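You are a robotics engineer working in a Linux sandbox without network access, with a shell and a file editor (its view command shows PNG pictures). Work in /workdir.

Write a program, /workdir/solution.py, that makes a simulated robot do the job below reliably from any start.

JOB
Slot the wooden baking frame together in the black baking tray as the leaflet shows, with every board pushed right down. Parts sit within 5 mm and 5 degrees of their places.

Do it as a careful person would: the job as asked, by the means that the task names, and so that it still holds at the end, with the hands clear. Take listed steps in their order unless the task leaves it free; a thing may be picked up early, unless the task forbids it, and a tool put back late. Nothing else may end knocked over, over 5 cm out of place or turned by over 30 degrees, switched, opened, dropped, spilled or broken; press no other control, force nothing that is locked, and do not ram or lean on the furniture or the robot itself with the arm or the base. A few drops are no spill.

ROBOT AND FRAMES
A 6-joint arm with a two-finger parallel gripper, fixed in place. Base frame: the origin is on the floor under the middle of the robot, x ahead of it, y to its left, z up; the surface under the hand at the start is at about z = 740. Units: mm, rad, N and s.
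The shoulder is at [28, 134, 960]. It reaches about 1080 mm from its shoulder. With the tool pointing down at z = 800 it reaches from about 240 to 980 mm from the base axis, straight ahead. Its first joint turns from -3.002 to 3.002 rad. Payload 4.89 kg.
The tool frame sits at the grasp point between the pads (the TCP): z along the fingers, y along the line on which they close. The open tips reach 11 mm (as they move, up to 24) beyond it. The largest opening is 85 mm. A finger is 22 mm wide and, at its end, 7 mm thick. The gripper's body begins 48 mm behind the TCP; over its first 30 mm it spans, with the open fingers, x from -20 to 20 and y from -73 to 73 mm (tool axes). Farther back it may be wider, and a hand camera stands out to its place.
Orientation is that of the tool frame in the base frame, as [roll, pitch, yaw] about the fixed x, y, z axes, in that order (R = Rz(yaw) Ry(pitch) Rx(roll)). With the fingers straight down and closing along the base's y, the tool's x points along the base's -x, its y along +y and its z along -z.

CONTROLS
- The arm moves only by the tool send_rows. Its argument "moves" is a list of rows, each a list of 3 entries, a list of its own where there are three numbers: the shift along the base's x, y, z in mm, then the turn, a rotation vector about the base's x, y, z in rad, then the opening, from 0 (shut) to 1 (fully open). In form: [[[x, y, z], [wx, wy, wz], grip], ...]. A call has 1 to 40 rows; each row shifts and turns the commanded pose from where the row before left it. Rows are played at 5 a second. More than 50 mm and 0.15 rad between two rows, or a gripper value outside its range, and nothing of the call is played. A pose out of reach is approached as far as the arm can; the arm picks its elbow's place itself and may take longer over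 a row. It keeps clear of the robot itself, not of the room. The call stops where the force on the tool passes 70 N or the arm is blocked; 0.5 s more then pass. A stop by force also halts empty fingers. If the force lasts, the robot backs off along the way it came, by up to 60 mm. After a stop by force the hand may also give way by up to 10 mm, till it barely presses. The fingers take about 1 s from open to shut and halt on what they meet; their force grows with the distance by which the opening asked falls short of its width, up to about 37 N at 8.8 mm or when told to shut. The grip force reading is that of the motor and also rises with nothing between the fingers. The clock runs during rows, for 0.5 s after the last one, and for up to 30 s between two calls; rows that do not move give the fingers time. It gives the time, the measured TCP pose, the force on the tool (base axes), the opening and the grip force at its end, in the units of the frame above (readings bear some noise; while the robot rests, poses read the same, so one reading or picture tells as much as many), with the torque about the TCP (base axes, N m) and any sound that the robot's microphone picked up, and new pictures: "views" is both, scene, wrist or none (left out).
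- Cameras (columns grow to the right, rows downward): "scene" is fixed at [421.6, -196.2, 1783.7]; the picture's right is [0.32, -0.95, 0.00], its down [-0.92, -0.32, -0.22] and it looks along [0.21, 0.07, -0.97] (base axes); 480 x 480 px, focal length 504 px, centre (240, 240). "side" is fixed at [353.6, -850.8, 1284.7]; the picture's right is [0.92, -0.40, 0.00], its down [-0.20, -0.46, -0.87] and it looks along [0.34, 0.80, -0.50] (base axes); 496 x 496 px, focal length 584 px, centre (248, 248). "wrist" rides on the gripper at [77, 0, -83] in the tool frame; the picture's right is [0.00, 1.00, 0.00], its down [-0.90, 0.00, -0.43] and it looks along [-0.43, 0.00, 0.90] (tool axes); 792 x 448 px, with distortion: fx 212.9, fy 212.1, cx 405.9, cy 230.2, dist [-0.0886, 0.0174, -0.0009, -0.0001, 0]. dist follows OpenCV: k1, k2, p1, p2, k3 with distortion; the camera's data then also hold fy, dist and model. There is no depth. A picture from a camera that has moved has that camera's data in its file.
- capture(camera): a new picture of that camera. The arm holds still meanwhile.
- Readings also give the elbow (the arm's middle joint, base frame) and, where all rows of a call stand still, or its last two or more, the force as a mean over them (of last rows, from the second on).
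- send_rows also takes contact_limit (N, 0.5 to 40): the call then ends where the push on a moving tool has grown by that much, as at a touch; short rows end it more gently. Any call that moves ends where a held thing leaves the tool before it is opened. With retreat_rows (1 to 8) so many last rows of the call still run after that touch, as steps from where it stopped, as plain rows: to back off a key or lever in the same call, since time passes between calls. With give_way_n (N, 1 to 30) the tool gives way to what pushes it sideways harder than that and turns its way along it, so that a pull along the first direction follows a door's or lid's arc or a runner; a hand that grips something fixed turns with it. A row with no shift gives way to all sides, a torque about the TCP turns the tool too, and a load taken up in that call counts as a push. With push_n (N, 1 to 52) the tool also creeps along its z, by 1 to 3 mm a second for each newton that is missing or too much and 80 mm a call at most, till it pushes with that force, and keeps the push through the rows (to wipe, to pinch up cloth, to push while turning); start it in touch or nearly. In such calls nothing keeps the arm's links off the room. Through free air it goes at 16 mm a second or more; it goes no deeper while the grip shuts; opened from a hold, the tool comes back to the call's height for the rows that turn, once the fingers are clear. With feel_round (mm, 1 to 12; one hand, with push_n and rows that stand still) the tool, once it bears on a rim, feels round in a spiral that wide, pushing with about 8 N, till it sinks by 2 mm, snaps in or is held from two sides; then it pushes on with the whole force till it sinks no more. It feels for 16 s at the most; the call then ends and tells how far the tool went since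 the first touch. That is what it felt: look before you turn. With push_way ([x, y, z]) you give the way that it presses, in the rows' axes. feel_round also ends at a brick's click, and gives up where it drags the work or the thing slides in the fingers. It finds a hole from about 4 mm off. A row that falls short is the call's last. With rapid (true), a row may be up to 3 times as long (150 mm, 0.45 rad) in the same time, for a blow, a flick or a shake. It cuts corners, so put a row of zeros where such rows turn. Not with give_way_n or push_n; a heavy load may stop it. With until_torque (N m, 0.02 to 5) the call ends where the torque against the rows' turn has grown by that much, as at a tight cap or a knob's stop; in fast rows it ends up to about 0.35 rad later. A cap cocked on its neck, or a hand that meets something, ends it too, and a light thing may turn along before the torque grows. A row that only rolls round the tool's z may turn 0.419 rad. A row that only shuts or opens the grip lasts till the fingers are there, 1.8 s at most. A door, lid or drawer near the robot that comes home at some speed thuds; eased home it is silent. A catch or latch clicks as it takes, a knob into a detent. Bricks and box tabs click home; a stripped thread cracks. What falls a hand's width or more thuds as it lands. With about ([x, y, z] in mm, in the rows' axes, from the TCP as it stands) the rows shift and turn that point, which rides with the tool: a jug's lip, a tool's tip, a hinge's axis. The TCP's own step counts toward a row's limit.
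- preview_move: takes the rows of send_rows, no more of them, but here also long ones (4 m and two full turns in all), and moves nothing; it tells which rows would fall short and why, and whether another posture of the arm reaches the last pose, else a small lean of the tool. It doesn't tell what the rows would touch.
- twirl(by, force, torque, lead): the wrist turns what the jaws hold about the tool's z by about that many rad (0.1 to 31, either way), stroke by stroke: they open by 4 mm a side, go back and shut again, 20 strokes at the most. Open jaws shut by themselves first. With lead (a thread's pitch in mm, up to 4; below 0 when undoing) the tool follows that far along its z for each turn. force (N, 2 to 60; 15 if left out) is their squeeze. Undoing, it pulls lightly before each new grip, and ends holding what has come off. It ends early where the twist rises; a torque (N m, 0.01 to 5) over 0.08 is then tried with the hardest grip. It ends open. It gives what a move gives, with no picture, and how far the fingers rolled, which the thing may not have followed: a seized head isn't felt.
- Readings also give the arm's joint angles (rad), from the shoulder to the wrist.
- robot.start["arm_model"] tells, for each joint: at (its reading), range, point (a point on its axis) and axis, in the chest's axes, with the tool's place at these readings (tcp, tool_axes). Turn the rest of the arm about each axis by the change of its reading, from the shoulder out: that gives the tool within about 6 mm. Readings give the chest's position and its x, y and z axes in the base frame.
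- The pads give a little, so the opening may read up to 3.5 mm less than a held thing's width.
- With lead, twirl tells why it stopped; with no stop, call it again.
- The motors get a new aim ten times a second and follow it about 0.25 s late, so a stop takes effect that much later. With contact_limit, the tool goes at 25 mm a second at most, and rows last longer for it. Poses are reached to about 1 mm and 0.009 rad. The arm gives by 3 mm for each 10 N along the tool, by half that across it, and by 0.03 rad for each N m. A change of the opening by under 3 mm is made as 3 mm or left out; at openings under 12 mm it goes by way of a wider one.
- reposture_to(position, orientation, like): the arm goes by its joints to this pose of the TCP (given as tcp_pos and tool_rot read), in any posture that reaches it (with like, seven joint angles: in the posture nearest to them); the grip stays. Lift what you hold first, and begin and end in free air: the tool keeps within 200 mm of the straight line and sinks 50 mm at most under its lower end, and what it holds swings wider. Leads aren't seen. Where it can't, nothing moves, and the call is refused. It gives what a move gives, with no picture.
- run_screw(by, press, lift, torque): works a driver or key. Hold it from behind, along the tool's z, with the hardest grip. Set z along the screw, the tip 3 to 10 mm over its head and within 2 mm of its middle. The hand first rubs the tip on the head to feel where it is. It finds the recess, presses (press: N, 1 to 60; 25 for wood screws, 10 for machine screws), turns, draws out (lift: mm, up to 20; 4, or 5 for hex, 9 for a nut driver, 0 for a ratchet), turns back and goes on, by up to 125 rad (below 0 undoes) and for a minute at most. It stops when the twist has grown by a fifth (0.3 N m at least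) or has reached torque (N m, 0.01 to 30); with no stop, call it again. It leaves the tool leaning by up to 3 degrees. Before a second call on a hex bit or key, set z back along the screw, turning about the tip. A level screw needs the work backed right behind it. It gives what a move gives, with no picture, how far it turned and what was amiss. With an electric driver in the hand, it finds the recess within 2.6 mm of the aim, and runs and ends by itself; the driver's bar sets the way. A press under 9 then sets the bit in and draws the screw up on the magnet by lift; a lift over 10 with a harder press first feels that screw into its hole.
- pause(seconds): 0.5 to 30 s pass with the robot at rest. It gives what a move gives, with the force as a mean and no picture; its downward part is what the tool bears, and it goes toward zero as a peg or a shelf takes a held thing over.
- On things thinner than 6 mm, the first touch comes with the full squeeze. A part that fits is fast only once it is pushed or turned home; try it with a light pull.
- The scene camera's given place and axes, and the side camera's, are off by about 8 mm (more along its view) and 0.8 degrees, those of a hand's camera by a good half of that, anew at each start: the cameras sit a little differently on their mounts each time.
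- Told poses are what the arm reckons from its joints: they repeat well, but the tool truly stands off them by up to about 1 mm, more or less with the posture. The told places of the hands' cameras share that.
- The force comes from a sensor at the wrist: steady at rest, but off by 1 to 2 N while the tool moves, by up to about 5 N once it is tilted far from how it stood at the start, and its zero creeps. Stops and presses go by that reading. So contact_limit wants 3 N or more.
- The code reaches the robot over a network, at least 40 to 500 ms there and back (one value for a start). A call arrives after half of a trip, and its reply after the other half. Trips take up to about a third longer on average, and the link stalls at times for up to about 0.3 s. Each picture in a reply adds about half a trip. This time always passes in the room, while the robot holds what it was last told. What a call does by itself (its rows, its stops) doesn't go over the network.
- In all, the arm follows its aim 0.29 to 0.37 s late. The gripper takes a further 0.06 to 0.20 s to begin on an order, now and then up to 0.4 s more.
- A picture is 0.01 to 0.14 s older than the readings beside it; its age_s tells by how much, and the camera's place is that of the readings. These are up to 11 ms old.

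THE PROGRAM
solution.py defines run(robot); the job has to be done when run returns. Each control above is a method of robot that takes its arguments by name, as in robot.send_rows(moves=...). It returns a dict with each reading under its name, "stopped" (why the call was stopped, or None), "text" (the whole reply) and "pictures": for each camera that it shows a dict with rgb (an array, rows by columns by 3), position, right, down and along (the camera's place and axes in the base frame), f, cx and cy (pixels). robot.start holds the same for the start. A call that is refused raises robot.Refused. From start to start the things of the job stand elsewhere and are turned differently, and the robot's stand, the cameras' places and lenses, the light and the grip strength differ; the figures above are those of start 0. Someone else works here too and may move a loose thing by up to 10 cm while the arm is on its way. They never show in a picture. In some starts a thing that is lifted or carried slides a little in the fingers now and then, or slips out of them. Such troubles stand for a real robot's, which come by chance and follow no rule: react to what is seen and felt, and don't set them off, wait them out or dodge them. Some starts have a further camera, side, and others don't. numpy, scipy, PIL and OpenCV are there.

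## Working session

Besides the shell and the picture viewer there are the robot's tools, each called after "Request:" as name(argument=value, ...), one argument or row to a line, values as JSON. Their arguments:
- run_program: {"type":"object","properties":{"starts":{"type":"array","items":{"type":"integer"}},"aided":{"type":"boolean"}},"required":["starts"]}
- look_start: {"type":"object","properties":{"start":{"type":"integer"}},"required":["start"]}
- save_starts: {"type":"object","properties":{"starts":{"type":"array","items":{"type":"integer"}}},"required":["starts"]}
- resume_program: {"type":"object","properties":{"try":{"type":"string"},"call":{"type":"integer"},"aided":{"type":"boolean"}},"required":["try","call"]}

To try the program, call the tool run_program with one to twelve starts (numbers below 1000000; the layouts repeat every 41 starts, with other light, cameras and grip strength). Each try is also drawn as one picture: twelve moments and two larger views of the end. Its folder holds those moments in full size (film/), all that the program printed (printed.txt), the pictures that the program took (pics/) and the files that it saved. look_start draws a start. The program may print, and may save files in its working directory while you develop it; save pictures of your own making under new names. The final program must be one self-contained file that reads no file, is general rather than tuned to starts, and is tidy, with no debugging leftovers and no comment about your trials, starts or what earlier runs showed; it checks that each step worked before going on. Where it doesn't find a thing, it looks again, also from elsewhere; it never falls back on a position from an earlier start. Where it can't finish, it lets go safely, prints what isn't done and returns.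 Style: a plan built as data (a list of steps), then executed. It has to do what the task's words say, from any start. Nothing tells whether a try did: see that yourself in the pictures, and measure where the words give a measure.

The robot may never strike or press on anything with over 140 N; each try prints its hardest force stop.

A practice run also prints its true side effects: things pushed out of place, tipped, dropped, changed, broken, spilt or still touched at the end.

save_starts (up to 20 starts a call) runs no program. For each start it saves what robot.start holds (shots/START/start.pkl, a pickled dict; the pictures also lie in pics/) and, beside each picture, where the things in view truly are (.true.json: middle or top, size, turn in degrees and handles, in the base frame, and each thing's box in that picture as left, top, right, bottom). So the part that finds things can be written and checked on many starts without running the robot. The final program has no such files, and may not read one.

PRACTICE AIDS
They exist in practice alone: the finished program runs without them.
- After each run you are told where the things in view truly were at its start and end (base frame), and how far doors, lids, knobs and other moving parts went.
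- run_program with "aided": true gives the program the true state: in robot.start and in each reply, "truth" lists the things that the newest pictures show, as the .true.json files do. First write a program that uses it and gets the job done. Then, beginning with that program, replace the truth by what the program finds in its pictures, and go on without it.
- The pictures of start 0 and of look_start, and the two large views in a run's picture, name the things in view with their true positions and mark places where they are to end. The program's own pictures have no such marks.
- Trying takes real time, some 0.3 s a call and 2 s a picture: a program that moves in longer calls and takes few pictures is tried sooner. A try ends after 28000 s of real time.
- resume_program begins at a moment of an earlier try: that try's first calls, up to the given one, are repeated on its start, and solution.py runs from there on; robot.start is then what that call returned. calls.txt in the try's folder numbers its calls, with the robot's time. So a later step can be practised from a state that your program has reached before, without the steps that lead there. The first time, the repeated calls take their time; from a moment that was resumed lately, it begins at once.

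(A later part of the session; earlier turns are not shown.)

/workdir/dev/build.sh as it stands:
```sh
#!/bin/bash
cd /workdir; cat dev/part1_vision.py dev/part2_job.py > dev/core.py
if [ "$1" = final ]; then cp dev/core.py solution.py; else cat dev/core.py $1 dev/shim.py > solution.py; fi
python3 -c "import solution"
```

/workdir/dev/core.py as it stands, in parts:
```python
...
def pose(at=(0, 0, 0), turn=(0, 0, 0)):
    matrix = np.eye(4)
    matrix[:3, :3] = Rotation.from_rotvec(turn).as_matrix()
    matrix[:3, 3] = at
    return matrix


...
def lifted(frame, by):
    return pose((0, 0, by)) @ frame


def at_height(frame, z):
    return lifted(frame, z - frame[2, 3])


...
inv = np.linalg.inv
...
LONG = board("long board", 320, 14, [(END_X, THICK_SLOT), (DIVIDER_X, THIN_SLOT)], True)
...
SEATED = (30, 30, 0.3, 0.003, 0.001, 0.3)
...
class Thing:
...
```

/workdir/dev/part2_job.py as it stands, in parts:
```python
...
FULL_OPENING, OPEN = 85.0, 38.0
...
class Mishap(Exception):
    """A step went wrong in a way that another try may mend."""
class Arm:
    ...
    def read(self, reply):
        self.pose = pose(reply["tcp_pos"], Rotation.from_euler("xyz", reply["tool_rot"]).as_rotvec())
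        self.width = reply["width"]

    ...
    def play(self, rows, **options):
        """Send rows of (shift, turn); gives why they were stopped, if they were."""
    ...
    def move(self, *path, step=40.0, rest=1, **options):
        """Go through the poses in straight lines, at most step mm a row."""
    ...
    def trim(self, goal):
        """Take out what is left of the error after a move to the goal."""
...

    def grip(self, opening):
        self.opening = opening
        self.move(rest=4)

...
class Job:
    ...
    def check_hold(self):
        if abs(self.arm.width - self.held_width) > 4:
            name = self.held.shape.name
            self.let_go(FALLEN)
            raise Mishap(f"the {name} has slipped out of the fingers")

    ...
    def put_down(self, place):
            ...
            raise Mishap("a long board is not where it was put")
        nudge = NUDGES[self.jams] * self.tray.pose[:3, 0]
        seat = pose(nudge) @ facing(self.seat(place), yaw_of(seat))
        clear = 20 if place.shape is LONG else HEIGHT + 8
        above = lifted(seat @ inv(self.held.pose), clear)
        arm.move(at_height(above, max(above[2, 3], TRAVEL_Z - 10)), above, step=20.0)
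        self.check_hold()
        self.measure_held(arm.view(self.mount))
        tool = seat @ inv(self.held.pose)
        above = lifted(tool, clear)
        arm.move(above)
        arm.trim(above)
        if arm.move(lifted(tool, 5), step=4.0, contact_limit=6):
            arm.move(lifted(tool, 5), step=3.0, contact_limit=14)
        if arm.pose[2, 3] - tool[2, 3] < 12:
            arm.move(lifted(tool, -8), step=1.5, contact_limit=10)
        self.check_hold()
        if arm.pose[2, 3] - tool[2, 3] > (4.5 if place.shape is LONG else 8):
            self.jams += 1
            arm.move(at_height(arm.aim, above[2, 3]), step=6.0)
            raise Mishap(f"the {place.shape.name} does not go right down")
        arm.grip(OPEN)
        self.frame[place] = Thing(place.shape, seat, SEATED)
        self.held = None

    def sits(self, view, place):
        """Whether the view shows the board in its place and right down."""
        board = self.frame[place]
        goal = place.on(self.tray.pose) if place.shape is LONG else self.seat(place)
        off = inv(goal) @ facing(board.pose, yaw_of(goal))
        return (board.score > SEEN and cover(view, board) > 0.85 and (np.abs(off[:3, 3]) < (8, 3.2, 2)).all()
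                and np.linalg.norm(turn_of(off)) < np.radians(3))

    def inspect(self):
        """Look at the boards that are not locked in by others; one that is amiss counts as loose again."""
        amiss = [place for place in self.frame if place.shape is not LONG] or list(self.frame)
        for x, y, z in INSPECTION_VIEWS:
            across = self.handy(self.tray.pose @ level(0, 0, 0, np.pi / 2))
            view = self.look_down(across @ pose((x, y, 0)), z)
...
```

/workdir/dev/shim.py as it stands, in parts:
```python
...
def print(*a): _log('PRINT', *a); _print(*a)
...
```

Request:
run_program(
  starts=[40,1001,2002,3003,4004,5005,6006,7007,8008,9009,10010,11011],
)

```text
start 40: the program ran to its end; ended at 259 s after 129 calls; force stops 0; side effects: none; picture: runs/032_start40/film.png
truly, at the start (base frame, mm): black baking tray middle [633.0, -229.0, 748.0], turned 169.0 degrees; long board middle [643.0, 126.0, 775.0], turned 19.0 degrees; end board middle [659.0, -502.0, 775.0], turned -104.0 degrees; thin divider middle [597.0, -487.0, 775.0], turned -104.0 degrees; long board middle [663.0, 66.0, 775.0], turned 19.0 degrees; end board middle [783.0, -532.0, 775.0], turned -104.0 degrees; thin divider middle [721.0, -517.0, 775.0], turned -104.0 degrees; drying stand middle [690.0, -510.0, 751.0], turned -104.0 degrees
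truly, at the end (base frame, mm): black baking tray middle [634.0, -229.0, 748.0], turned 169.0 degrees; long board middle [643.0, -170.0, 773.0], turned -11.0 degrees; end board middle [762.0, -254.0, 773.0], turned -100.0 degrees; thin divider middle [676.0, -238.0, 773.0], turned -101.0 degrees; long board middle [621.0, -288.0, 773.0], turned -11.0 degrees; end board middle [503.0, -204.0, 773.0], turned -101.0 degrees; thin divider middle [589.0, -221.0, 773.0], turned -101.0 degrees; drying stand middle [690.0, -510.0, 751.0], turned -104.0 degrees; baking frame leaflet middle [990.0, -153.0, 873.0], turned -97.0 degrees; drying stand middle [653.0, 96.0, 751.0], turned 19.0 degrees
The frame stands in the tray, with every board right down.

start 1001: the program ran to its end; ended at 377 s after 181 calls; force stops 0; side effects: none; picture: runs/032_start1001/film.png
truly, at the start (base frame, mm): black baking tray middle [750.0, -120.0, 748.0], turned -143.0 degrees; long board middle [785.0, 209.0, 775.0], turned -9.0 degrees; end board middle [678.0, -445.0, 775.0], turned -104.0 degrees; thin divider middle [616.0, -429.0, 775.0], turned -104.0 degrees; long board middle [775.0, 146.0, 775.0], turned -9.0 degrees; end board middle [802.0, -476.0, 775.0], turned -104.0 degrees; thin divider middle [740.0, -461.0, 775.0], turned -104.0 degrees; drying stand middle [780.0, 177.0, 751.0], turned -9.0 degrees
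truly, at the end (base frame, mm): black baking tray middle [751.0, -120.0, 748.0], turned -143.0 degrees; long board middle [713.0, -74.0, 773.0], turned 37.0 degrees; end board middle [643.0, -201.0, 773.0], turned -53.0 degrees; thin divider middle [714.0, -148.0, 773.0], turned -53.0 degrees; long board middle [785.0, -170.0, 773.0], turned 37.0 degrees; end board middle [854.0, -42.0, 773.0], turned -53.0 degrees; thin divider middle [784.0, -95.0, 773.0], turned 127.0 degrees; baking frame leaflet middle [1087.0, -62.0, 873.0], turned -85.0 degrees; drying stand middle [709.0, -453.0, 751.0], turned -104.0 degrees; drying stand middle [780.0, 177.0, 751.0], turned -9.0 degrees
slot in the first divider: the thin divider has slipped out of the fingers
The frame stands in the tray, with every board right down.

start 2002: the program ran to its end; ended at 293 s after 130 calls; force stops 0; side effects: none; picture: runs/032_start2002/film.png
truly, at the start (base frame, mm): black baking tray middle [618.0, -200.0, 748.0], turned 162.0 degrees; long board middle [695.0, 146.0, 775.0], turned -4.0 degrees; end board middle [645.0, -478.0, 775.0], turned -127.0 degrees; thin divider middle [594.0, -439.0, 775.0], turned -127.0 degrees; long board middle [690.0, 82.0, 775.0], turned -4.0 degrees; end board middle [747.0, -555.0, 775.0], turned -127.0 degrees; thin divider middle [696.0, -516.0, 775.0], turned -127.0 degrees; drying stand middle [670.0, -497.0, 751.0], turned -127.0 degrees
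truly, at the end (base frame, mm): black baking tray middle [618.0, -200.0, 748.0], turned 162.0 degrees; long board middle [601.0, -257.0, 773.0], turned -18.0 degrees; end board middle [745.0, -241.0, 773.0], turned -108.0 degrees; thin divider middle [662.0, -213.0, 773.0], turned -108.0 degrees; long board middle [639.0, -143.0, 773.0], turned -18.0 degrees; end board middle [494.0, -159.0, 773.0], turned -108.0 degrees; thin divider middle [578.0, -186.0, 773.0], turned -108.0 degrees; drying stand middle [692.0, 114.0, 751.0], turned -4.0 degrees; baking frame leaflet middle [954.0, -293.0, 873.0], turned -90.0 degrees; drying stand middle [670.0, -497.0, 751.0], turned -127.0 degrees
The frame stands in the tray, with every board right down.

start 3003: the program ran to its end; ended at 293 s after 157 calls; force stops 0; side effects: none; picture: runs/032_start3003/film.png
truly, at the start (base frame, mm): black baking tray middle [757.0, -53.0, 748.0], turned -99.0 degrees; long board middle [828.0, 297.0, 775.0], turned 8.0 degrees; end board middle [752.0, -405.0, 775.0], turned -75.0 degrees; thin divider middle [690.0, -421.0, 775.0], turned -75.0 degrees; long board middle [836.0, 233.0, 775.0], turned 8.0 degrees; end board middle [876.0, -372.0, 775.0], turned -75.0 degrees; thin divider middle [814.0, -388.0, 775.0], turned -75.0 degrees; drying stand middle [783.0, -397.0, 751.0], turned -75.0 degrees
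truly, at the end (base frame, mm): black baking tray middle [757.0, -53.0, 748.0], turned -99.0 degrees; long board middle [700.0, -46.0, 773.0], turned 81.0 degrees; end board middle [738.0, -185.0, 773.0], turned -9.0 degrees; thin divider middle [753.0, -98.0, 773.0], turned -9.0 degrees; long board middle [819.0, -64.0, 773.0], turned 81.0 degrees; end board middle [780.0, 76.0, 773.0], turned -9.0 degrees; thin divider middle [766.0, -11.0, 773.0], turned -8.0 degrees; baking frame leaflet middle [1122.0, 49.0, 873.0], turned -88.0 degrees; drying stand middle [832.0, 265.0, 751.0], turned 8.0 degrees; drying stand middle [783.0, -396.0, 751.0], turned -75.0 degrees
slot in the first divider: the thin divider does not go right down
slot in the first divider: the thin divider does not go right down
The frame stands in the tray, with every board right down.

start 4004: the program ran to its end; ended at 256 s after 138 calls; force stops 0; side effects: none; picture: runs/032_start4004/film.png
truly, at the start (base frame, mm): black baking tray middle [668.0, -31.0, 748.0], turned -15.0 degrees; long board middle [729.0, 246.0, 775.0], turned 5.0 degrees; end board middle [701.0, -323.0, 775.0], turned -86.0 degrees; thin divider middle [637.0, -328.0, 775.0], turned -86.0 degrees; long board middle [734.0, 183.0, 775.0], turned 5.0 degrees; end board middle [829.0, -314.0, 775.0], turned -86.0 degrees; thin divider middle [765.0, -319.0, 775.0], turned -86.0 degrees; drying stand middle [733.0, -321.0, 751.0], turned -86.0 degrees; drying stand middle [731.0, 214.0, 751.0], turned 5.0 degrees
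truly, at the end (base frame, mm): black baking tray middle [668.0, -31.0, 748.0], turned -15.0 degrees; long board middle [654.0, -90.0, 773.0], turned -15.0 degrees; end board middle [797.0, -67.0, 773.0], turned -105.0 degrees; thin divider middle [713.0, -44.0, 773.0], turned -105.0 degrees; long board middle [685.0, 26.0, 773.0], turned -15.0 degrees; end board middle [542.0, 2.0, 773.0], turned -105.0 degrees; thin divider middle [627.0, -21.0, 773.0], turned -105.0 degrees; drying stand middle [731.0, 214.0, 751.0], turned 5.0 degrees; baking frame leaflet middle [991.0, -163.0, 873.0], turned -89.0 degrees; drying stand middle [733.0, -321.0, 751.0], turned -86.0 degrees
The frame stands in the tray, with every board right down.

start 5005: the program ran to its end; ended at 270 s after 146 calls; force stops 0; side effects: none; picture: runs/032_start5005/film.png
truly, at the start (base frame, mm): black baking tray middle [694.0, -210.0, 748.0], turned -123.0 degrees; long board middle [711.0, 154.0, 775.0], turned -24.0 degrees; end board middle [662.0, -544.0, 775.0], turned -104.0 degrees; thin divider middle [599.0, -528.0, 775.0], turned -104.0 degrees; long board middle [685.0, 96.0, 775.0], turned -24.0 degrees; end board middle [786.0, -575.0, 775.0], turned -104.0 degrees; thin divider middle [724.0, -559.0, 775.0], turned -104.0 degrees
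truly, at the end (base frame, mm): black baking tray middle [694.0, -210.0, 748.0], turned -123.0 degrees; long board middle [646.0, -176.0, 773.0], turned 56.0 degrees; end board middle [623.0, -320.0, 773.0], turned -34.0 degrees; thin divider middle [672.0, -246.0, 773.0], turned -34.0 degrees; long board middle [745.0, -243.0, 773.0], turned 56.0 degrees; end board middle [768.0, -100.0, 773.0], turned -34.0 degrees; thin divider middle [720.0, -173.0, 773.0], turned -34.0 degrees; baking frame leaflet middle [1037.0, -299.0, 873.0], turned -96.0 degrees; drying stand middle [691.0, -552.0, 751.0], turned -104.0 degrees; drying stand middle [698.0, 125.0, 751.0], turned -24.0 degrees
The frame stands in the tray, with every board right down.

start 6006: the program ran to its end; ended at 315 s after 150 calls; force stops 0; side effects: none; picture: runs/032_start6006/film.png
truly, at the start (base frame, mm): black baking tray middle [825.0, -79.0, 748.0], turned 35.0 degrees; long board middle [807.0, 239.0, 775.0], turned 6.0 degrees; end board middle [741.0, -459.0, 775.0], turned -77.0 degrees; thin divider middle [678.0, -473.0, 775.0], turned -77.0 degrees; long board middle [814.0, 176.0, 775.0], turned 6.0 degrees; end board middle [865.0, -431.0, 775.0], turned -77.0 degrees; thin divider middle [803.0, -445.0, 775.0], turned -77.0 degrees
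truly, at the end (base frame, mm): black baking tray middle [825.0, -79.0, 748.0], turned 35.0 degrees; long board middle [790.0, -32.0, 773.0], turned 36.0 degrees; end board middle [717.0, -157.0, 773.0], turned -55.0 degrees; thin divider middle [790.0, -107.0, 773.0], turned -55.0 degrees; long board middle [860.0, -130.0, 773.0], turned 36.0 degrees; end board middle [932.0, -4.0, 773.0], turned -55.0 degrees; thin divider middle [861.0, -55.0, 773.0], turned -55.0 degrees; baking frame leaflet middle [1151.0, 4.0, 873.0], turned -89.0 degrees; drying stand middle [811.0, 207.0, 751.0], turned 6.0 degrees; drying stand middle [774.0, -451.0, 751.0], turned -77.0 degrees
slot in the second divider: the thin divider has slipped out of the fingers
The frame stands in the tray, with every board right down.

start 7007: the program ran to its end; ended at 288 s after 149 calls; force stops 0; side effects: none; picture: runs/032_start7007/film.png
truly, at the start (base frame, mm): black baking tray middle [720.0, -53.0, 748.0], turned 66.0 degrees; long board middle [804.0, 287.0, 775.0], turned 0.0 degrees; end board middle [809.0, -387.0, 775.0], turned -80.0 degrees; thin divider middle [746.0, -398.0, 775.0], turned -80.0 degrees; long board middle [804.0, 223.0, 775.0], turned 0.0 degrees; end board middle [935.0, -366.0, 775.0], turned -80.0 degrees; thin divider middle [872.0, -376.0, 775.0], turned -80.0 degrees
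truly, at the end (base frame, mm): black baking tray middle [720.0, -53.0, 748.0], turned 66.0 degrees; long board middle [666.0, -29.0, 773.0], turned 66.0 degrees; end board middle [667.0, -173.0, 773.0], turned -24.0 degrees; thin divider middle [703.0, -94.0, 773.0], turned -24.0 degrees; long board middle [776.0, -77.0, 773.0], turned 66.0 degrees; end board middle [775.0, 67.0, 773.0], turned -24.0 degrees; thin divider middle [739.0, -13.0, 773.0], turned -24.0 degrees; baking frame leaflet middle [1071.0, -15.0, 873.0], turned -89.0 degrees; drying stand middle [839.0, -382.0, 751.0], turned -80.0 degrees; drying stand middle [804.0, 255.0, 751.0], turned 0.0 degrees
slot in the first end board: the tray is not where it was
The frame stands in the tray, with every board right down.

start 8008: the program ran to its end; ended at 282 s after 132 calls; force stops 0; side effects: none; picture: runs/032_start8008/film.png
truly, at the start (base frame, mm): black baking tray middle [762.0, -174.0, 748.0], turned 26.0 degrees; long board middle [743.0, 162.0, 775.0], turned -14.0 degrees; end board middle [693.0, -521.0, 775.0], turned -65.0 degrees; thin divider middle [635.0, -548.0, 775.0], turned -65.0 degrees; long board middle [728.0, 100.0, 775.0], turned -14.0 degrees; end board middle [808.0, -466.0, 775.0], turned -65.0 degrees; thin divider middle [751.0, -493.0, 775.0], turned -65.0 degrees; drying stand middle [722.0, -507.0, 751.0], turned -65.0 degrees
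truly, at the end (base frame, mm): black baking tray middle [762.0, -174.0, 748.0], turned 26.0 degrees; long board middle [736.0, -120.0, 773.0], turned 26.0 degrees; end board middle [643.0, -232.0, 773.0], turned -64.0 degrees; thin divider middle [722.0, -194.0, 773.0], turned -64.0 degrees; long board middle [788.0, -229.0, 773.0], turned 26.0 degrees; end board middle [881.0, -117.0, 773.0], turned -64.0 degrees; thin divider middle [802.0, -156.0, 773.0], turned -64.0 degrees; baking frame leaflet middle [1107.0, -165.0, 873.0], turned -93.0 degrees; drying stand middle [722.0, -507.0, 751.0], turned -65.0 degrees; drying stand middle [736.0, 131.0, 751.0], turned -14.0 degrees
The frame stands in the tray, with every board right down.

start 9009: the program ran to its end; ended at 265 s after 143 calls; force stops 0; side effects: none; picture: runs/032_start9009/film.png
truly, at the start (base frame, mm): black baking tray middle [669.0, -83.0, 748.0], turned 159.0 degrees; long board middle [711.0, 190.0, 775.0], turned 4.0 degrees; end board middle [665.0, -376.0, 775.0], turned -92.0 degrees; thin divider middle [601.0, -374.0, 775.0], turned -92.0 degrees; long board middle [715.0, 126.0, 775.0], turned 4.0 degrees; end board middle [793.0, -382.0, 775.0], turned -92.0 degrees; thin divider middle [729.0, -379.0, 775.0], turned -92.0 degrees; drying stand middle [697.0, -378.0, 751.0], turned -92.0 degrees
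truly, at the end (base frame, mm): black baking tray middle [669.0, -83.0, 748.0], turned 159.0 degrees; long board middle [648.0, -138.0, 773.0], turned -21.0 degrees; end board middle [793.0, -129.0, 773.0], turned -111.0 degrees; thin divider middle [710.0, -97.0, 773.0], turned -111.0 degrees; long board middle [691.0, -26.0, 773.0], turned -21.0 degrees; end board middle [546.0, -36.0, 773.0], turned -111.0 degrees; thin divider middle [628.0, -67.0, 773.0], turned -111.0 degrees; drying stand middle [713.0, 158.0, 751.0], turned 4.0 degrees; baking frame leaflet middle [1030.0, -53.0, 873.0], turned -90.0 degrees; drying stand middle [697.0, -378.0, 751.0], turned -92.0 degrees
slot in the first divider: the thin divider does not go right down
The frame stands in the tray, with every board right down.

start 10010: the program ran to its end; ended at 349 s after 144 calls; force stops 0; side effects: none; picture: runs/032_start10010/film.png
truly, at the start (base frame, mm): black baking tray middle [729.0, -132.0, 748.0], turned 85.0 degrees; long board middle [628.0, 148.0, 775.0], turned 3.0 degrees; end board middle [600.0, -472.0, 775.0], turned -113.0 degrees; thin divider middle [541.0, -447.0, 775.0], turned -113.0 degrees; long board middle [631.0, 84.0, 775.0], turned 3.0 degrees; end board middle [718.0, -522.0, 775.0], turned -113.0 degrees; thin divider middle [659.0, -497.0, 775.0], turned -113.0 degrees; drying stand middle [629.0, 116.0, 751.0], turned 3.0 degrees
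truly, at the end (base frame, mm): black baking tray middle [729.0, -132.0, 748.0], turned 85.0 degrees; long board middle [668.0, -128.0, 773.0], turned 86.0 degrees; end board middle [718.0, -265.0, 773.0], turned 175.0 degrees; thin divider middle [725.0, -177.0, 773.0], turned 175.0 degrees; long board middle [788.0, -138.0, 773.0], turned 86.0 degrees; end board middle [738.0, -2.0, 773.0], turned 175.0 degrees; thin divider middle [732.0, -90.0, 773.0], turned 175.0 degrees; baking frame leaflet middle [960.0, -233.0, 873.0], turned -87.0 degrees; drying stand middle [629.0, 116.0, 751.0], turned 3.0 degrees; drying stand middle [629.0, -484.0, 751.0], turned -113.0 degrees
The frame stands in the tray, with every board right down.

start 11011: the program ran to its end; ended at 282 s after 143 calls; force stops 0; side effects: none; picture: runs/032_start11011/film.png
truly, at the start (base frame, mm): black baking tray middle [768.0, -74.0, 748.0], turned 136.0 degrees; long board middle [838.0, 248.0, 775.0], turned 0.0 degrees; end board middle [779.0, -405.0, 775.0], turned -106.0 degrees; thin divider middle [718.0, -388.0, 775.0], turned -106.0 degrees; long board middle [838.0, 184.0, 775.0], turned 0.0 degrees; end board middle [903.0, -439.0, 775.0], turned -106.0 degrees; thin divider middle [841.0, -422.0, 775.0], turned -106.0 degrees; drying stand middle [810.0, -413.0, 751.0], turned -106.0 degrees
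truly, at the end (base frame, mm): black baking tray middle [768.0, -74.0, 748.0], turned 136.0 degrees; long board middle [726.0, -116.0, 773.0], turned -44.0 degrees; end board middle [863.0, -166.0, 773.0], turned -135.0 degrees; thin divider middle [800.0, -104.0, 773.0], turned -135.0 degrees; long board middle [811.0, -31.0, 773.0], turned -44.0 degrees; end board middle [674.0, 19.0, 773.0], turned -135.0 degrees; thin divider middle [737.0, -43.0, 773.0], turned -135.0 degrees; baking frame leaflet middle [1082.0, -110.0, 873.0], turned -94.0 degrees; drying stand middle [838.0, 216.0, 751.0], turned 0.0 degrees; drying stand middle [812.0, -414.0, 751.0], turned -106.0 degrees
The frame stands in the tray, with every board right down.
```

```bash
cd /workdir; ls runs/032_start3003 runs/032_start3003/film | head -30; cat > dev/measure.py <<'E'
import numpy as np,sys
# start: tray x y yaw; then long,end,div,long,end,div as x y z yaw
for line in sys.stdin:
    v=np.array(line.split(),float); s,t,B=int(v[0]),v[1:4],v[4:].reshape(6,4)
    a=np.radians(t[2]); R=np.array([[np.cos(a),np.sin(a)],[-np.sin(a),np.cos(a)]]); e=[];d=[];sg=[]
    for b,(px,py,yaw) in zip(B,[(0,60,0),(132,0,90),(44,0,90)]*2):
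        p=R@(b[:2]-t[:2]); e.append(np.linalg.norm([*(np.abs(p)-(px,py)),b[2]-773])); d.append(abs((b[3]-t[2]-yaw+90)%180-90)); sg.append(np.sign(p@(px,py)))
    print(s,'max %.1f mm, %.0f deg'%(max(e),max(d)),'both sides' if all(sg[i]==-sg[i+3] for i in range(3)) else 'WRONG')
E
python3 dev/measure.py <<'E'
40 634 -229 169 643 -170 773 -11 762 -254 773 -100 676 -238 773 -101 621 -288 773 -11 503 -204 773 -101 589 -221 773 -101
1001 751 -120 -143 713 -74 773 37 643 -201 773 -53 714 -148 773 -53 785 -170 773 37 854 -42 773 -53 784 -95 773 127
2002 618 -200 162 601 -257 773 -18 745 -241 773 -108 662 -213 773 -108 639 -143 773 -18 494 -159 773 -108 578 -186 773 -108
3003 757 -53 -99 700 -46 773 81 738 -185 773 -9 753 -98 773 -9 819 -64 773 81 780 76 773 -9 766 -11 773 -8
4004 668 -31 -15 654 -90 773 -15 797 -67 773 -105 713 -44 773 -105 685 26 773 -15 542 2 773 -105 627 -21 773 -105
5005 694 -210 -123 646 -176 773 56 623 -320 773 -34 672 -246 773 -34 745 -243 773 56 768 -100 773 -34 720 -173 773 -34
6006 825 -79 35 790 -32 773 36 717 -157 773 -55 790 -107 773 -55 860 -130 773 36 932 -4 773 -55 861 -55 773 -55
7007 720 -53 66 666 -29 773 66 667 -173 773 -24 703 -94 773 -24 776 -77 773 66 775 67 773 -24 739 -13 773 -24
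8008 762 -174 26 736 -120 773 26 643 -232 773 -64 722 -194 773 -64 788 -229 773 26 881 -117 773 -64 802 -156 773 -64
9009 669 -83 159 648 -138 773 -21 793 -129 773 -111 710 -97 773 -111 691 -26 773 -21 546 -36 773 -111 628 -67 773 -111
10010 729 -132 85 668 -128 773 86 718 -265 773 175 725 -177 773 175 788 -138 773 86 738 -2 773 175 732 -90 773 175
11011 768 -74 136 726 -116 773 -44 863 -166 773 -135 800 -104 773 -135 811 -31 773 -44 674 19 773 -135 737 -43 773 -135
E
```

```text
runs/032_start3003:
calls.txt
film
film.png
pics
printed.txt
solution.py

runs/032_start3003/film:
00_0s.png
01_18s.png
02_38s.png
03_58s.png
04_79s.png
05_99s.png
06_129s.png
07_155s.png
08_185s.png
09_218s.png
10_252s.png
11_293s.png
40 max 2.5 mm, 1 deg both sides
1001 max 3.0 mm, 0 deg both sides
2002 max 2.5 mm, 0 deg both sides
3003 max 3.3 mm, 1 deg both sides
4004 max 3.0 mm, 0 deg both sides
5005 max 2.7 mm, 1 deg both sides
6006 max 3.0 mm, 1 deg both sides
7007 max 1.4 mm, 0 deg both sides
8008 max 1.4 mm, 0 deg both sides
9009 max 1.8 mm, 0 deg both sides
10010 max 2.9 mm, 1 deg both sides
11011 max 1.6 mm, 1 deg both sides
```

View /workdir/runs/032_start1001/film.png

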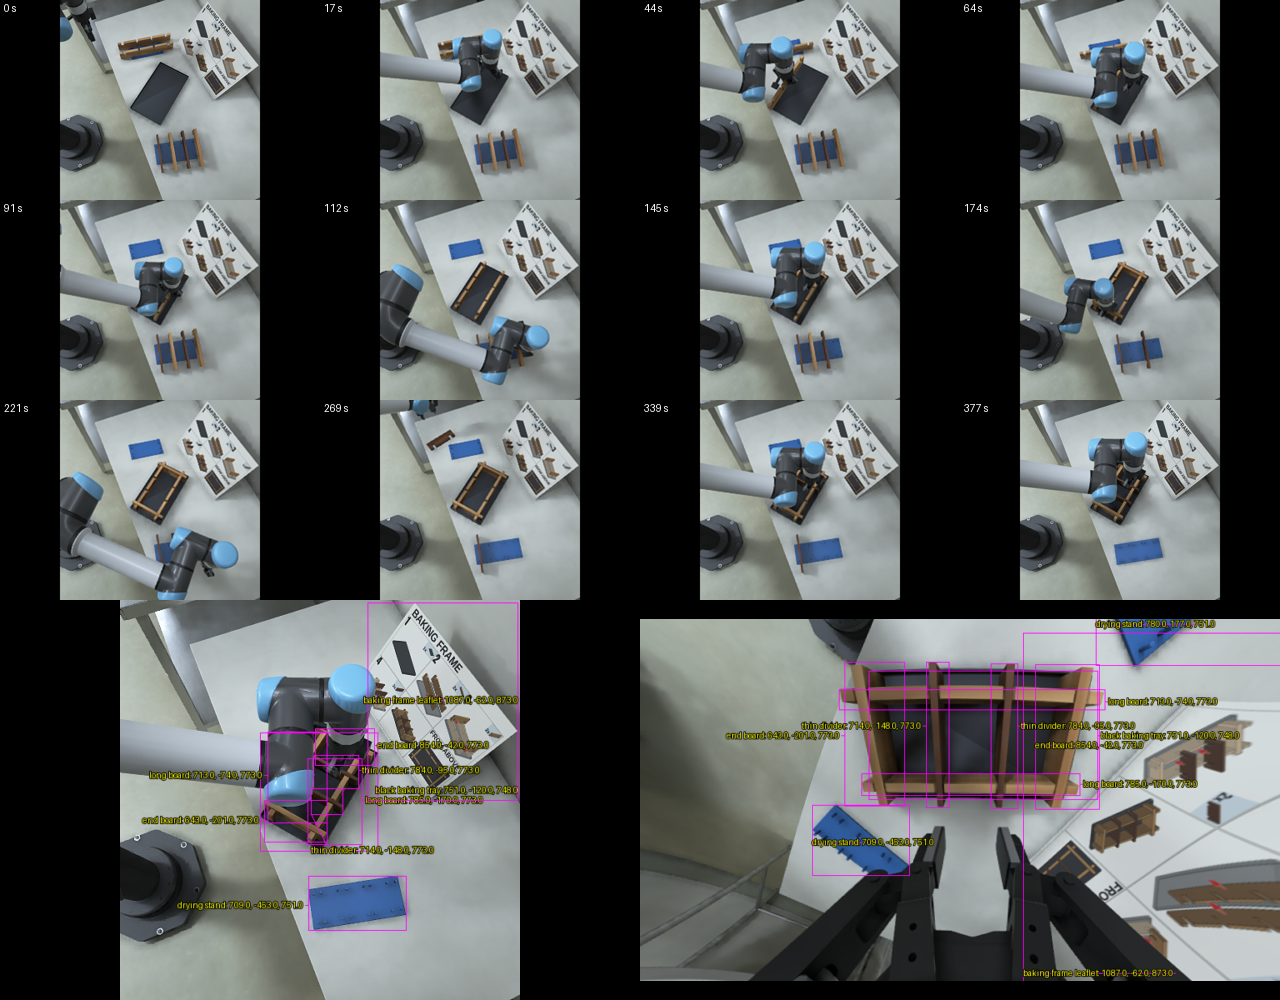

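```bash
cd /workdir; cp solution.py dev/final_v032.py; dev/build.sh
```

```text
(no output)
```

Request:
run_program(
  starts=[3003,9009],
  aided=true,
)

```text
start 3003: the program ran to its end; ended at 257 s after 136 calls; force stops 0; side effects: none; picture: runs/033_start3003/film.png
truly, at the start (base frame, mm): black baking tray middle [757.0, -53.0, 748.0], turned -99.0 degrees; long board middle [828.0, 297.0, 775.0], turned 8.0 degrees; end board middle [752.0, -405.0, 775.0], turned -75.0 degrees; thin divider middle [690.0, -421.0, 775.0], turned -75.0 degrees; long board middle [836.0, 233.0, 775.0], turned 8.0 degrees; end board middle [876.0, -372.0, 775.0], turned -75.0 degrees; thin divider middle [814.0, -388.0, 775.0], turned -75.0 degrees; drying stand middle [783.0, -397.0, 751.0], turned -75.0 degrees
truly, at the end (base frame, mm): black baking tray middle [757.0, -53.0, 748.0], turned -99.0 degrees; long board middle [700.0, -44.0, 773.0], turned 81.0 degrees; end board middle [738.0, -184.0, 773.0], turned -9.0 degrees; thin divider middle [753.0, -97.0, 773.0], turned -9.0 degrees; long board middle [819.0, -64.0, 773.0], turned 81.0 degrees; end board middle [780.0, 76.0, 773.0], turned -9.0 degrees; thin divider middle [766.0, -10.0, 773.0], turned -9.0 degrees; baking frame leaflet middle [1122.0, 49.0, 873.0], turned -88.0 degrees; drying stand middle [832.0, 265.0, 751.0], turned 8.0 degrees; drying stand middle [783.0, -397.0, 751.0], turned -75.0 degrees
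The frame stands in the tray, with every board right down.

start 9009: the program ran to its end; ended at 249 s after 133 calls; force stops 0; side effects: none; picture: runs/033_start9009/film.png
truly, at the start (base frame, mm): black baking tray middle [669.0, -83.0, 748.0], turned 159.0 degrees; long board middle [711.0, 190.0, 775.0], turned 4.0 degrees; end board middle [665.0, -376.0, 775.0], turned -92.0 degrees; thin divider middle [601.0, -374.0, 775.0], turned -92.0 degrees; long board middle [715.0, 126.0, 775.0], turned 4.0 degrees; end board middle [793.0, -382.0, 775.0], turned -92.0 degrees; thin divider middle [729.0, -379.0, 775.0], turned -92.0 degrees; drying stand middle [697.0, -378.0, 751.0], turned -92.0 degrees
truly, at the end (base frame, mm): black baking tray middle [669.0, -83.0, 748.0], turned 159.0 degrees; long board middle [649.0, -138.0, 773.0], turned -21.0 degrees; end board middle [793.0, -130.0, 773.0], turned -111.0 degrees; thin divider middle [711.0, -97.0, 773.0], turned -111.0 degrees; long board middle [691.0, -26.0, 773.0], turned -21.0 degrees; end board middle [547.0, -35.0, 773.0], turned -111.0 degrees; thin divider middle [629.0, -66.0, 773.0], turned -111.0 degrees; drying stand middle [713.0, 158.0, 751.0], turned 4.0 degrees; baking frame leaflet middle [1030.0, -53.0, 873.0], turned -90.0 degrees; drying stand middle [697.0, -378.0, 751.0], turned -92.0 degrees
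The frame stands in the tray, with every board right down.
```

```bash
cd /workdir; cp dev/final_v032.py solution.py; for s in 3003 9009; do grep mount runs/033_start$s/log.txt; dev/sm 033_start$s "put_down ..thin" 30 260 | grep -v "sight_\|grasped"; echo; done
```

```text
   mount [0.66 2.06 8.15] [ 0.   -0.13  0.07] tray (755.5 -52.1 747.8 y81.26 p0.00 r-0.00) 1.0 scene [ -2. -16.   0.]
== put_down ['thin divider']
     TRUTH thin (764 -10 876 y-9 t0)
   held (-0.7 0.6 -2.9 y-0.01) 0.78
   tray (755.8 -51.9 747.8 y81.28) 0.99 l(-0.2 -1.9 -0.1 y-0.22)0.83 l(-1.2 -2.7 -0.3 y-0.28)0.79 e(-3.0 0.4 -0.0 y-0.62)0.68 e(-1.9 0.8 -0.1 y-0.58)0.76
     TRUTH thin (766 -10 841 y-9 t0)
   held (-0.7 0.6 -2.5 y-0.00) 0.85
  #112 t212 n18 d[0.0, 0.0, -61.0] cl6 -> [765.3, -10.1, 817.8] F [0.6, 0.3, 1.0] w 8.8 STOP in row 14: 
  #114 t218 n11 d[0.0, 0.0, -13.0] cl10 -> [765.0, -9.8, 791.2] F [0.5, 0.6, 0.6] w 8.8 STOP in row 11: 
     TRUTH long (700 -44 773 y81 t0) thin (766 -10 773 y-9 t0)
   tray (755.7 -53.0 747.8 y81.24) 1.0 l(0.7 -2.1 -0.4 y-0.29)0.84 l(-0.1 -2.5 -0.4 y-0.30)0.80 e(-2.9 -0.6 -0.1 y-0.50)0.85 e(-2.0 -0.4 -0.0 y-0.55)0.80 t(-2.9 -0.5 -0.0 y-0.50)0.66
== put_down ['thin divider']
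     TRUTH thin (752 -96 877 y-9 t0)
   held (-1.0 0.6 0.1 y0.11) 0.8
   tray (755.5 -52.4 747.8 y81.27) 0.99 l(0.4 -2.1 -0.3 y-0.31)0.92 l(-0.6 -2.9 -0.3 y-0.32)0.80 e(-2.9 -0.3 -0.1 y-0.56)0.77 e(-2.0 0.1 -0.0 y-0.47)0.73 t(-3.1 -0.2 -0.0 y-0.51)0.79
     TRUTH thin (753 -97 839 y-9 t0)
   held (-1.0 0.8 -1.4 y-0.02) 0.87
  #132 t251 n11 d[0.0, 0.0, -13.0] cl10 -> [752.3, -97.1, 790.5] F [0.7, 0.9, 1.6] w 8.8 STOP in row 10: 
     TRUTH long (819 -64 773 y81 t0) thin (753 -97 773 y-9 t0)
   tray (755.8 -53.4 747.8 y81.28) 0.99 l(-0.3 -2.5 -0.4 y-0.21)0.88 l(0.2 -3.0 -0.5 y-0.24)0.82 e(-2.9 -1.2 -0.2 y-0.61)0.85 e(-1.9 -0.8 -0.0 y-0.60)0.82 t(-2.9 -1.0 -0.0 y-0.55)0.67 t(-3.0 -0.8 0.0 y-0.39)0.67
PRINT The frame stands in the tray, with every board right down.

   mount [ 1.5  -3.12  7.67] [ 0.12  0.03 -0.1 ] tray (669.4 -82.6 747.8 y-20.82 p0.00 r-0.00) 0.99 scene [11. -5.  0.]
== put_down ['thin divider']
     TRUTH thin (629 -66 863 y-110 t1)
   held (-0.1 0.2 -12.7 y0.15) 0.88
   tray (668.8 -82.6 747.8 y-20.78) 0.99 l(-1.4 -1.0 -0.1 y-0.04)0.96 l(-0.9 -1.6 -0.0 y-0.07)0.64 e(-1.7 0.8 0.3 y0.18)0.57 e(-1.1 1.4 -0.0 y0.24)0.89
     TRUTH thin (630 -67 838 y-111 t0)
   held (0.2 0.3 -12.4 y0.15) 0.84
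  #109 t208 n11 d[0.0, 0.0, -13.0] cl10 -> [629.4, -66.5, 804.2] F [0.2, -0.5, 0.2] w 8.8 STOP in row 8: 
     TRUTH thin (629 -66 773 y-111 t0)
   tray (669.8 -82.7 747.8 y-20.82) 1.0 l(-0.3 -0.8 -0.2 y0.05)0.71 l(0.0 -1.1 -0.2 y-0.00)0.60 e(-1.3 0.3 0.4 y0.23)0.75 e(-1.0 0.5 -0.1 y0.24)0.90 t(-1.2 -0.1 -0.0 y0.24)0.72
== put_down ['thin divider']
     TRUTH thin (711 -97 876 y-110 t0)
   held (0.2 0.2 0.4 y0.18) 0.83
   tray (668.8 -82.5 747.8 y-20.81) 0.99 l(-1.2 -1.0 -0.2 y0.04)0.88 l(-0.6 -1.5 0.1 y-0.07)0.66 e(-1.5 0.9 0.5 y0.23)0.78 e(-1.2 1.3 -0.0 y0.24)0.83 t(-1.5 0.2 -0.0 y0.28)0.49
     TRUTH thin (711 -97 838 y-110 t0)
   held (-0.2 0.1 -0.5 y0.07) 0.86
  #129 t243 n11 d[0.0, 0.0, -13.0] cl10 -> [711.4, -97.1, 791.3] F [0.2, -1.1, 0.1] w 8.8 STOP in row 9: 
     TRUTH thin (711 -97 773 y-111 t0)
   tray (669.6 -82.7 747.8 y-20.79) 0.99 l(1.5 -1.0 -0.2 y0.06)0.65 l(0.5 -1.3 -0.1 y0.01)0.63 e(-1.5 -0.1 0.5 y0.26)0.75 e(-1.0 0.6 -0.1 y0.22)0.85 t(-1.2 -0.1 -0.0 y0.24)0.73 t(-1.6 -0.4 -0.0 y0.35)0.58
PRINT The frame stands in the tray, with every board right down.
```

```bash
cd /workdir; head -3 runs/032_start3003/calls.txt | cut -c1-250; sed -n 106,132p runs/032_start3003/calls.txt | cut -c1-170; ls runs/032_start3003/pics | tail -22 | tr '\n' ' '
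```

```text
1 4.1 s send_rows
2 4.2 s capture
3 10.8 s send_rows
106 204.7 s send_rows
107 204.8 s capture
108 206.2 s send_rows
109 207.4 s send_rows
110 210.7 s send_rows
111 212.3 s send_rows
112 214.8 s send_rows
113 216.3 s send_rows
114 216.4 s capture
115 218.3 s send_rows
116 218.4 s capture
117 219.8 s send_rows
118 220.9 s send_rows
119 224.3 s send_rows
120 225.9 s send_rows
121 228.4 s send_rows
122 230.0 s send_rows
123 230.1 s capture
124 231.9 s send_rows
125 232.0 s capture
126 233.4 s send_rows
127 234.5 s send_rows
128 237.8 s send_rows
129 240.3 s send_rows
130 243.0 s send_rows
131 244.9 s send_rows
132 247.0 s send_rows
140_wrist.json 140_wrist.png 142_wrist.json 142_wrist.png 151_wrist.json 151_wrist.png 153_wrist.json 153_wrist.png 162_wrist.json 162_wrist.png 164_scene.json 164_scene.png 166_wrist.json 166_wrist.png 168_wrist.json 168_wrist.png 176_wrist.json 176_wrist.png 178_wrist.json 178_wrist.png 187_wrist.json 187_wrist.png 
```

```bash
cd /workdir; cat > solution.py <<'E'
def run(robot):
    s=robot.start; print(s.get('tcp_pos'),s.get('tool_rot'),s.get('ft_force'),s.get('stopped'))
    r=robot.capture(camera='wrist')
    for t in r['truth']: print(t['name'],t['centre'],t['yaw'],t['tilt'])
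E
```

```text
(no output)
```

Request:
resume_program(
  try="032_start3003",
  call=111,
  aided=true,
)

```text
start 3003: the program ran to its end; ended at 213 s after 1 calls; force stops 0; side effects: frame divider1 is still touched; picture: runs/034_start3003/film.png
truly, at the start (base frame, mm): black baking tray middle [757.0, -53.0, 748.0], turned -99.0 degrees; long board middle [828.0, 297.0, 775.0], turned 8.0 degrees; end board middle [752.0, -405.0, 775.0], turned -75.0 degrees; thin divider middle [690.0, -421.0, 775.0], turned -75.0 degrees; long board middle [836.0, 233.0, 775.0], turned 8.0 degrees; end board middle [876.0, -372.0, 775.0], turned -75.0 degrees; thin divider middle [814.0, -388.0, 775.0], turned -75.0 degrees; drying stand middle [783.0, -397.0, 751.0], turned -75.0 degrees
truly, at the end (base frame, mm): black baking tray middle [757.0, -53.0, 748.0], turned -99.0 degrees; long board middle [698.0, -44.0, 773.0], turned 81.0 degrees; end board middle [736.0, -183.0, 773.0], turned -9.0 degrees; thin divider middle [690.0, -421.0, 775.0], turned -75.0 degrees; long board middle [817.0, -63.0, 773.0], turned 81.0 degrees; end board middle [779.0, 77.0, 773.0], turned -9.0 degrees; thin divider middle [765.0, -10.0, 799.0], turned -9.0 degrees; drying stand middle [832.0, 265.0, 751.0], turned 8.0 degrees; baking frame leaflet middle [1122.0, 49.0, 873.0], turned -88.0 degrees; drying stand middle [783.0, -396.0, 751.0], turned -75.0 degrees
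[765.0, -10.0, 817.1] [-3.142, -0.005, 2.988] [0.8, 0.6, 0.0] stopped in row 5: the force on the tool changed by as much as was asked; the commanded pose now lies on the row's line, as far along as the tool got
black baking tray [757.0, -53.0, 748.0] -99.0 0
long board [698.0, -44.0, 773.0] 81.0 0
end board [736.0, -183.0, 773.0] -9.0 0
thin divider [690.0, -421.0, 775.0] -75.0 0
long board [817.0, -63.0, 773.0] 81.0 0
end board [779.0, 77.0, 773.0] -9.0 0
thin divider [765.0, -10.0, 799.0] -9.0 0
drying stand [832.0, 265.0, 751.0] 8.0 0
baking frame leaflet [1122.0, 49.0, 873.0] -88.0 0
drying stand [783.0, -396.0, 751.0] -75.0 0
```

```bash
cd /workdir; cp dev/final_v032.py solution.py; ls runs | tail -2
```

```text
033_start9009
034_start3003
```

```bash
cd /workdir; cat > solution.py <<'E'
def run(robot):
    s=robot.start; g=0.0
    r=robot.send_rows(moves=[[[0,0,0],[0,0,0],g]]*3,push_n=12,feel_round=2)
    print(r['time']-s['time'],r['tcp_pos'],r['tool_rot'],r['ft_force'],r['width'],r['stopped'])
    print([l for l in r['text'].split('\n') if l.split(':')[0] not in ('time','tcp_pos','tool_rot','ft_force','moment','width','finger_force','joint angles','elbow','chest position','chest axes')])
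    r=robot.capture(camera='wrist')
    for t in r['truth']:
        if t['name'][0] in 'tl': print(t['name'],t['centre'],t['yaw'],t['tilt'])
E
```

```text
(no output)
```

Request:
resume_program(
  try="032_start3003",
  call=111,
  aided=true,
)

```text
start 3003: the program ran to its end; ended at 231 s after 2 calls; force stops 0; side effects: frame divider1 is still touched; picture: runs/035_start3003/film.png
truly, at the start (base frame, mm): black baking tray middle [757.0, -53.0, 748.0], turned -99.0 degrees; long board middle [828.0, 297.0, 775.0], turned 8.0 degrees; end board middle [752.0, -405.0, 775.0], turned -75.0 degrees; thin divider middle [690.0, -421.0, 775.0], turned -75.0 degrees; long board middle [836.0, 233.0, 775.0], turned 8.0 degrees; end board middle [876.0, -372.0, 775.0], turned -75.0 degrees; thin divider middle [814.0, -388.0, 775.0], turned -75.0 degrees; drying stand middle [783.0, -397.0, 751.0], turned -75.0 degrees
truly, at the end (base frame, mm): black baking tray middle [757.0, -54.0, 748.0], turned -99.0 degrees; long board middle [699.0, -46.0, 773.0], turned 81.0 degrees; end board middle [738.0, -185.0, 773.0], turned -8.0 degrees; thin divider middle [690.0, -421.0, 775.0], turned -75.0 degrees; long board middle [818.0, -63.0, 773.0], turned 81.0 degrees; end board middle [780.0, 76.0, 773.0], turned -8.0 degrees; thin divider middle [766.0, -12.0, 773.0], turned -8.0 degrees; drying stand middle [832.0, 265.0, 751.0], turned 8.0 degrees; baking frame leaflet middle [1122.0, 49.0, 873.0], turned -88.0 degrees; drying stand middle [783.0, -396.0, 751.0], turned -75.0 degrees
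18.899999999999977 [764.7, -11.2, 790.0] [3.14, 0.005, 3.002] [2.5, 2.4, 9.1] 9.1 None
['mean force: [-0.01, 0.9, 7.68]', "joints allow a turn about the tool's z of: [2.967, -2.967]", 'the tool went since the first touch: [-0.1, -1.1, -0.5]']
long board [699.0, -46.0, 773.0] 81.0 0
thin divider [690.0, -421.0, 775.0] -75.0 0
long board [818.0, -63.0, 773.0] 81.0 0
thin divider [766.0, -12.0, 773.0] -8.0 0
```

```bash
cd /workdir; cp solution.py dev/probe.py; cp dev/final_v032.py solution.py; for f in runs/0[12]*/log.txt; do grep -H -B3 "PRINT.*\(divider\|end board\) does not go right" $f | grep "14}" | sed 's/runs.//; s/.log.txt//' | awk '{printf "%s z=%s; ", $1, $11}'; done; echo; cat runs/0[12]*/log.txt | grep -c "put_down \['\(thin\|end\)"; cat runs/0[12]*/log.txt | grep -c "limit': 14"
```

```text
014_start5- z=[659.2,; 014_start5- z=[657.3,; 014_start5- z=[656.5,; 014_start6- z=[711.5,; 014_start6- z=[713.1,; 014_start6- z=[712.2,; 022_start25- z=[938.6,; 022_start25- z=[855.5,; 025_start75- z=[495.2,; 025_start75- z=[494.9,; 025_start75- z=[745.2,; 027_start83- z=[761.1,; 029_start114- z=[658.1,; 029_start114- z=[654.8,; 
400
110
```

```bash
cd /workdir; cat > solution.py <<'E'
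import numpy as np
def run(robot):
    s=robot.start; a=s['tool_rot'][2]; y=np.array([-np.sin(a),np.cos(a),0])
    r=robot.send_rows(moves=[[(k*y).tolist(),[0,0,0],0.0] for k in (0,0,0.6,0.6,-0.6,-0.6,-0.6,-0.6,0.6,0.6,0,0)],push_n=12)
    print(s['tcp_pos'],r['time']-s['time'],r['tcp_pos'],r['tool_rot'],r['ft_force'],r['width'],r['stopped'])
E
```

```text
(no output)
```

Request:
resume_program(
  try="032_start3003",
  call=111,
)

```text
start 3003: the program ran to its end; ended at 215 s after 1 calls; force stops 0; side effects: frame divider1 is still touched; picture: runs/036_start3003/film.png
truly, at the start (base frame, mm): black baking tray middle [757.0, -53.0, 748.0], turned -99.0 degrees; long board middle [828.0, 297.0, 775.0], turned 8.0 degrees; end board middle [752.0, -405.0, 775.0], turned -75.0 degrees; thin divider middle [690.0, -421.0, 775.0], turned -75.0 degrees; long board middle [836.0, 233.0, 775.0], turned 8.0 degrees; end board middle [876.0, -372.0, 775.0], turned -75.0 degrees; thin divider middle [814.0, -388.0, 775.0], turned -75.0 degrees; drying stand middle [783.0, -397.0, 751.0], turned -75.0 degrees
truly, at the end (base frame, mm): black baking tray middle [757.0, -53.0, 748.0], turned -99.0 degrees; long board middle [699.0, -44.0, 773.0], turned 81.0 degrees; end board middle [736.0, -184.0, 773.0], turned -9.0 degrees; thin divider middle [690.0, -421.0, 775.0], turned -75.0 degrees; long board middle [817.0, -63.0, 773.0], turned 81.0 degrees; end board middle [779.0, 76.0, 773.0], turned -9.0 degrees; thin divider middle [765.0, -10.0, 773.0], turned -9.0 degrees; drying stand middle [832.0, 265.0, 751.0], turned 8.0 degrees; baking frame leaflet middle [1122.0, 49.0, 873.0], turned -88.0 degrees; drying stand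 middle [783.0, -396.0, 751.0], turned -75.0 degrees
[765.0, -10.0, 817.1] 3.0999999999999943 [764.6, -10.1, 790.5] [-3.14, 0.0, 2.988] [-1.1, 1.5, 7.8] 8.8 None
```

Request:
resume_program(
  try="032_start3003",
  call=120,
)

```text
start 3003: the program ran to its end; ended at 229 s after 1 calls; force stops 0; side effects: frame divider1 is still touched; picture: runs/037_start3003/film.png
truly, at the start (base frame, mm): black baking tray middle [757.0, -53.0, 748.0], turned -99.0 degrees; long board middle [828.0, 297.0, 775.0], turned 8.0 degrees; end board middle [752.0, -405.0, 775.0], turned -75.0 degrees; thin divider middle [690.0, -421.0, 775.0], turned -75.0 degrees; long board middle [836.0, 233.0, 775.0], turned 8.0 degrees; end board middle [876.0, -372.0, 775.0], turned -75.0 degrees; thin divider middle [814.0, -388.0, 775.0], turned -75.0 degrees; drying stand middle [783.0, -397.0, 751.0], turned -75.0 degrees
truly, at the end (base frame, mm): black baking tray middle [757.0, -53.0, 748.0], turned -99.0 degrees; long board middle [699.0, -42.0, 773.0], turned 81.0 degrees; end board middle [737.0, -182.0, 773.0], turned -9.0 degrees; thin divider middle [690.0, -421.0, 775.0], turned -75.0 degrees; long board middle [818.0, -61.0, 773.0], turned 81.0 degrees; end board middle [780.0, 78.0, 773.0], turned -9.0 degrees; thin divider middle [766.0, -8.0, 775.0], turned -9.0 degrees; drying stand middle [832.0, 265.0, 751.0], turned 8.0 degrees; baking frame leaflet middle [1122.0, 49.0, 873.0], turned -88.0 degrees; drying stand middle [783.0, -396.0, 751.0], turned -75.0 degrees
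[765.6, -8.6, 816.9] 3.0999999999999943 [765.1, -8.0, 792.4] [-3.14, -0.002, 2.988] [1.2, 0.5, 0.4] 8.8 None
```

```bash
cd /workdir; cp solution.py dev/probe.py; cp dev/final_v032.py solution.py; awk 'NR>=100 && NR<=122 {printf "%s:%s%s ", $1,$2,($4=="capture"?"c":"")}' runs/032_start9009/calls.txt
```

```text
100:192.7c 101:194.6 102:194.7c 103:196.3 104:197.4 105:200.6 106:202.2 107:204.7 108:206.3 109:206.5c 110:208.4 111:208.5c 112:209.9 113:211.1 114:212.2 115:215.4 116:218.2 117:220.4 118:222.6 119:224.8 120:224.8c 121:228.0 122:228.1c 
```

```bash
cd /workdir/dev; python3 - <<'E'
s=open('part2_job.py').read()
s=s.replace('''    def grip(self, opening):
''','''    def wiggle(self, way):
        """Push on lightly along the fingers, shifting a little to either side."""
        sides = (0, 0, 1, 1, -1, -1, -1, -1, 1, 1, 0, 0, 0, 0)
        self.play([(0.6 * side * way, np.zeros(3)) for side in sides], push_n=12)
        self.aim = self.pose

    def grip(self, opening):
''')
old=s[s.index('        tool = seat @ inv(self.held.pose)\n        above = lifted(tool, clear)'):s.index('    def sits')]
new='''        tool = seat @ inv(self.held.pose)
        above = lifted(tool, clear)
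        arm.move(above)
        arm.trim(above)
        if not self.push_home(tool, slotted=place.shape is not LONG):
            self.jams += 1
            arm.move(above, step=6.0)
            arm.trim(above)
            raise Mishap(f"the {place.shape.name} does not go right down")
        arm.grip(OPEN)
        self.frame[place] = Thing(place.shape, seat, SEATED)
        self.held = None

    def push_home(self, tool, slotted):
        """Push the held board down, gently at first; tells whether the hand got to the tool pose."""
        arm = self.arm

        def short():
            self.check_hold()
            return arm.pose[2, 3] - tool[2, 3]

        if arm.move(lifted(tool, 5), step=4.0, contact_limit=6):
            arm.move(lifted(tool, 5), step=3.0, contact_limit=14)
        if slotted and short() >= 12:
            arm.wiggle(tool[:3, 1])
        if short() < 12:
            arm.move(lifted(tool, -8), step=1.5, contact_limit=10)
        return short() <= (8 if slotted else 4.5)

'''
s=s.replace(old,new)
s=s.replace('''            arm.move(above, step=6.0)
            arm.trim(above)
            raise''','''            arm.move(at_height(arm.aim, above[2, 3]), step=6.0)
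            arm.trim(arm.aim)
            raise''')
open('part2_job.py','w').write(s)
E
cat > skew.py <<'E'


# practice only: aim the cross boards badly
_pd0 = Job.put_down
def _pd(job, place):
    global NUDGES
    k = len(job.frame)
    NUDGES = ((0, 0, 1.8, -2.4, 2.2, -1.8)[k], 2.0, -2.0)
    _pd0(job, place)
Job.put_down = _pd
E
./build.sh dev/skew.py
```

```text
(no output)
```

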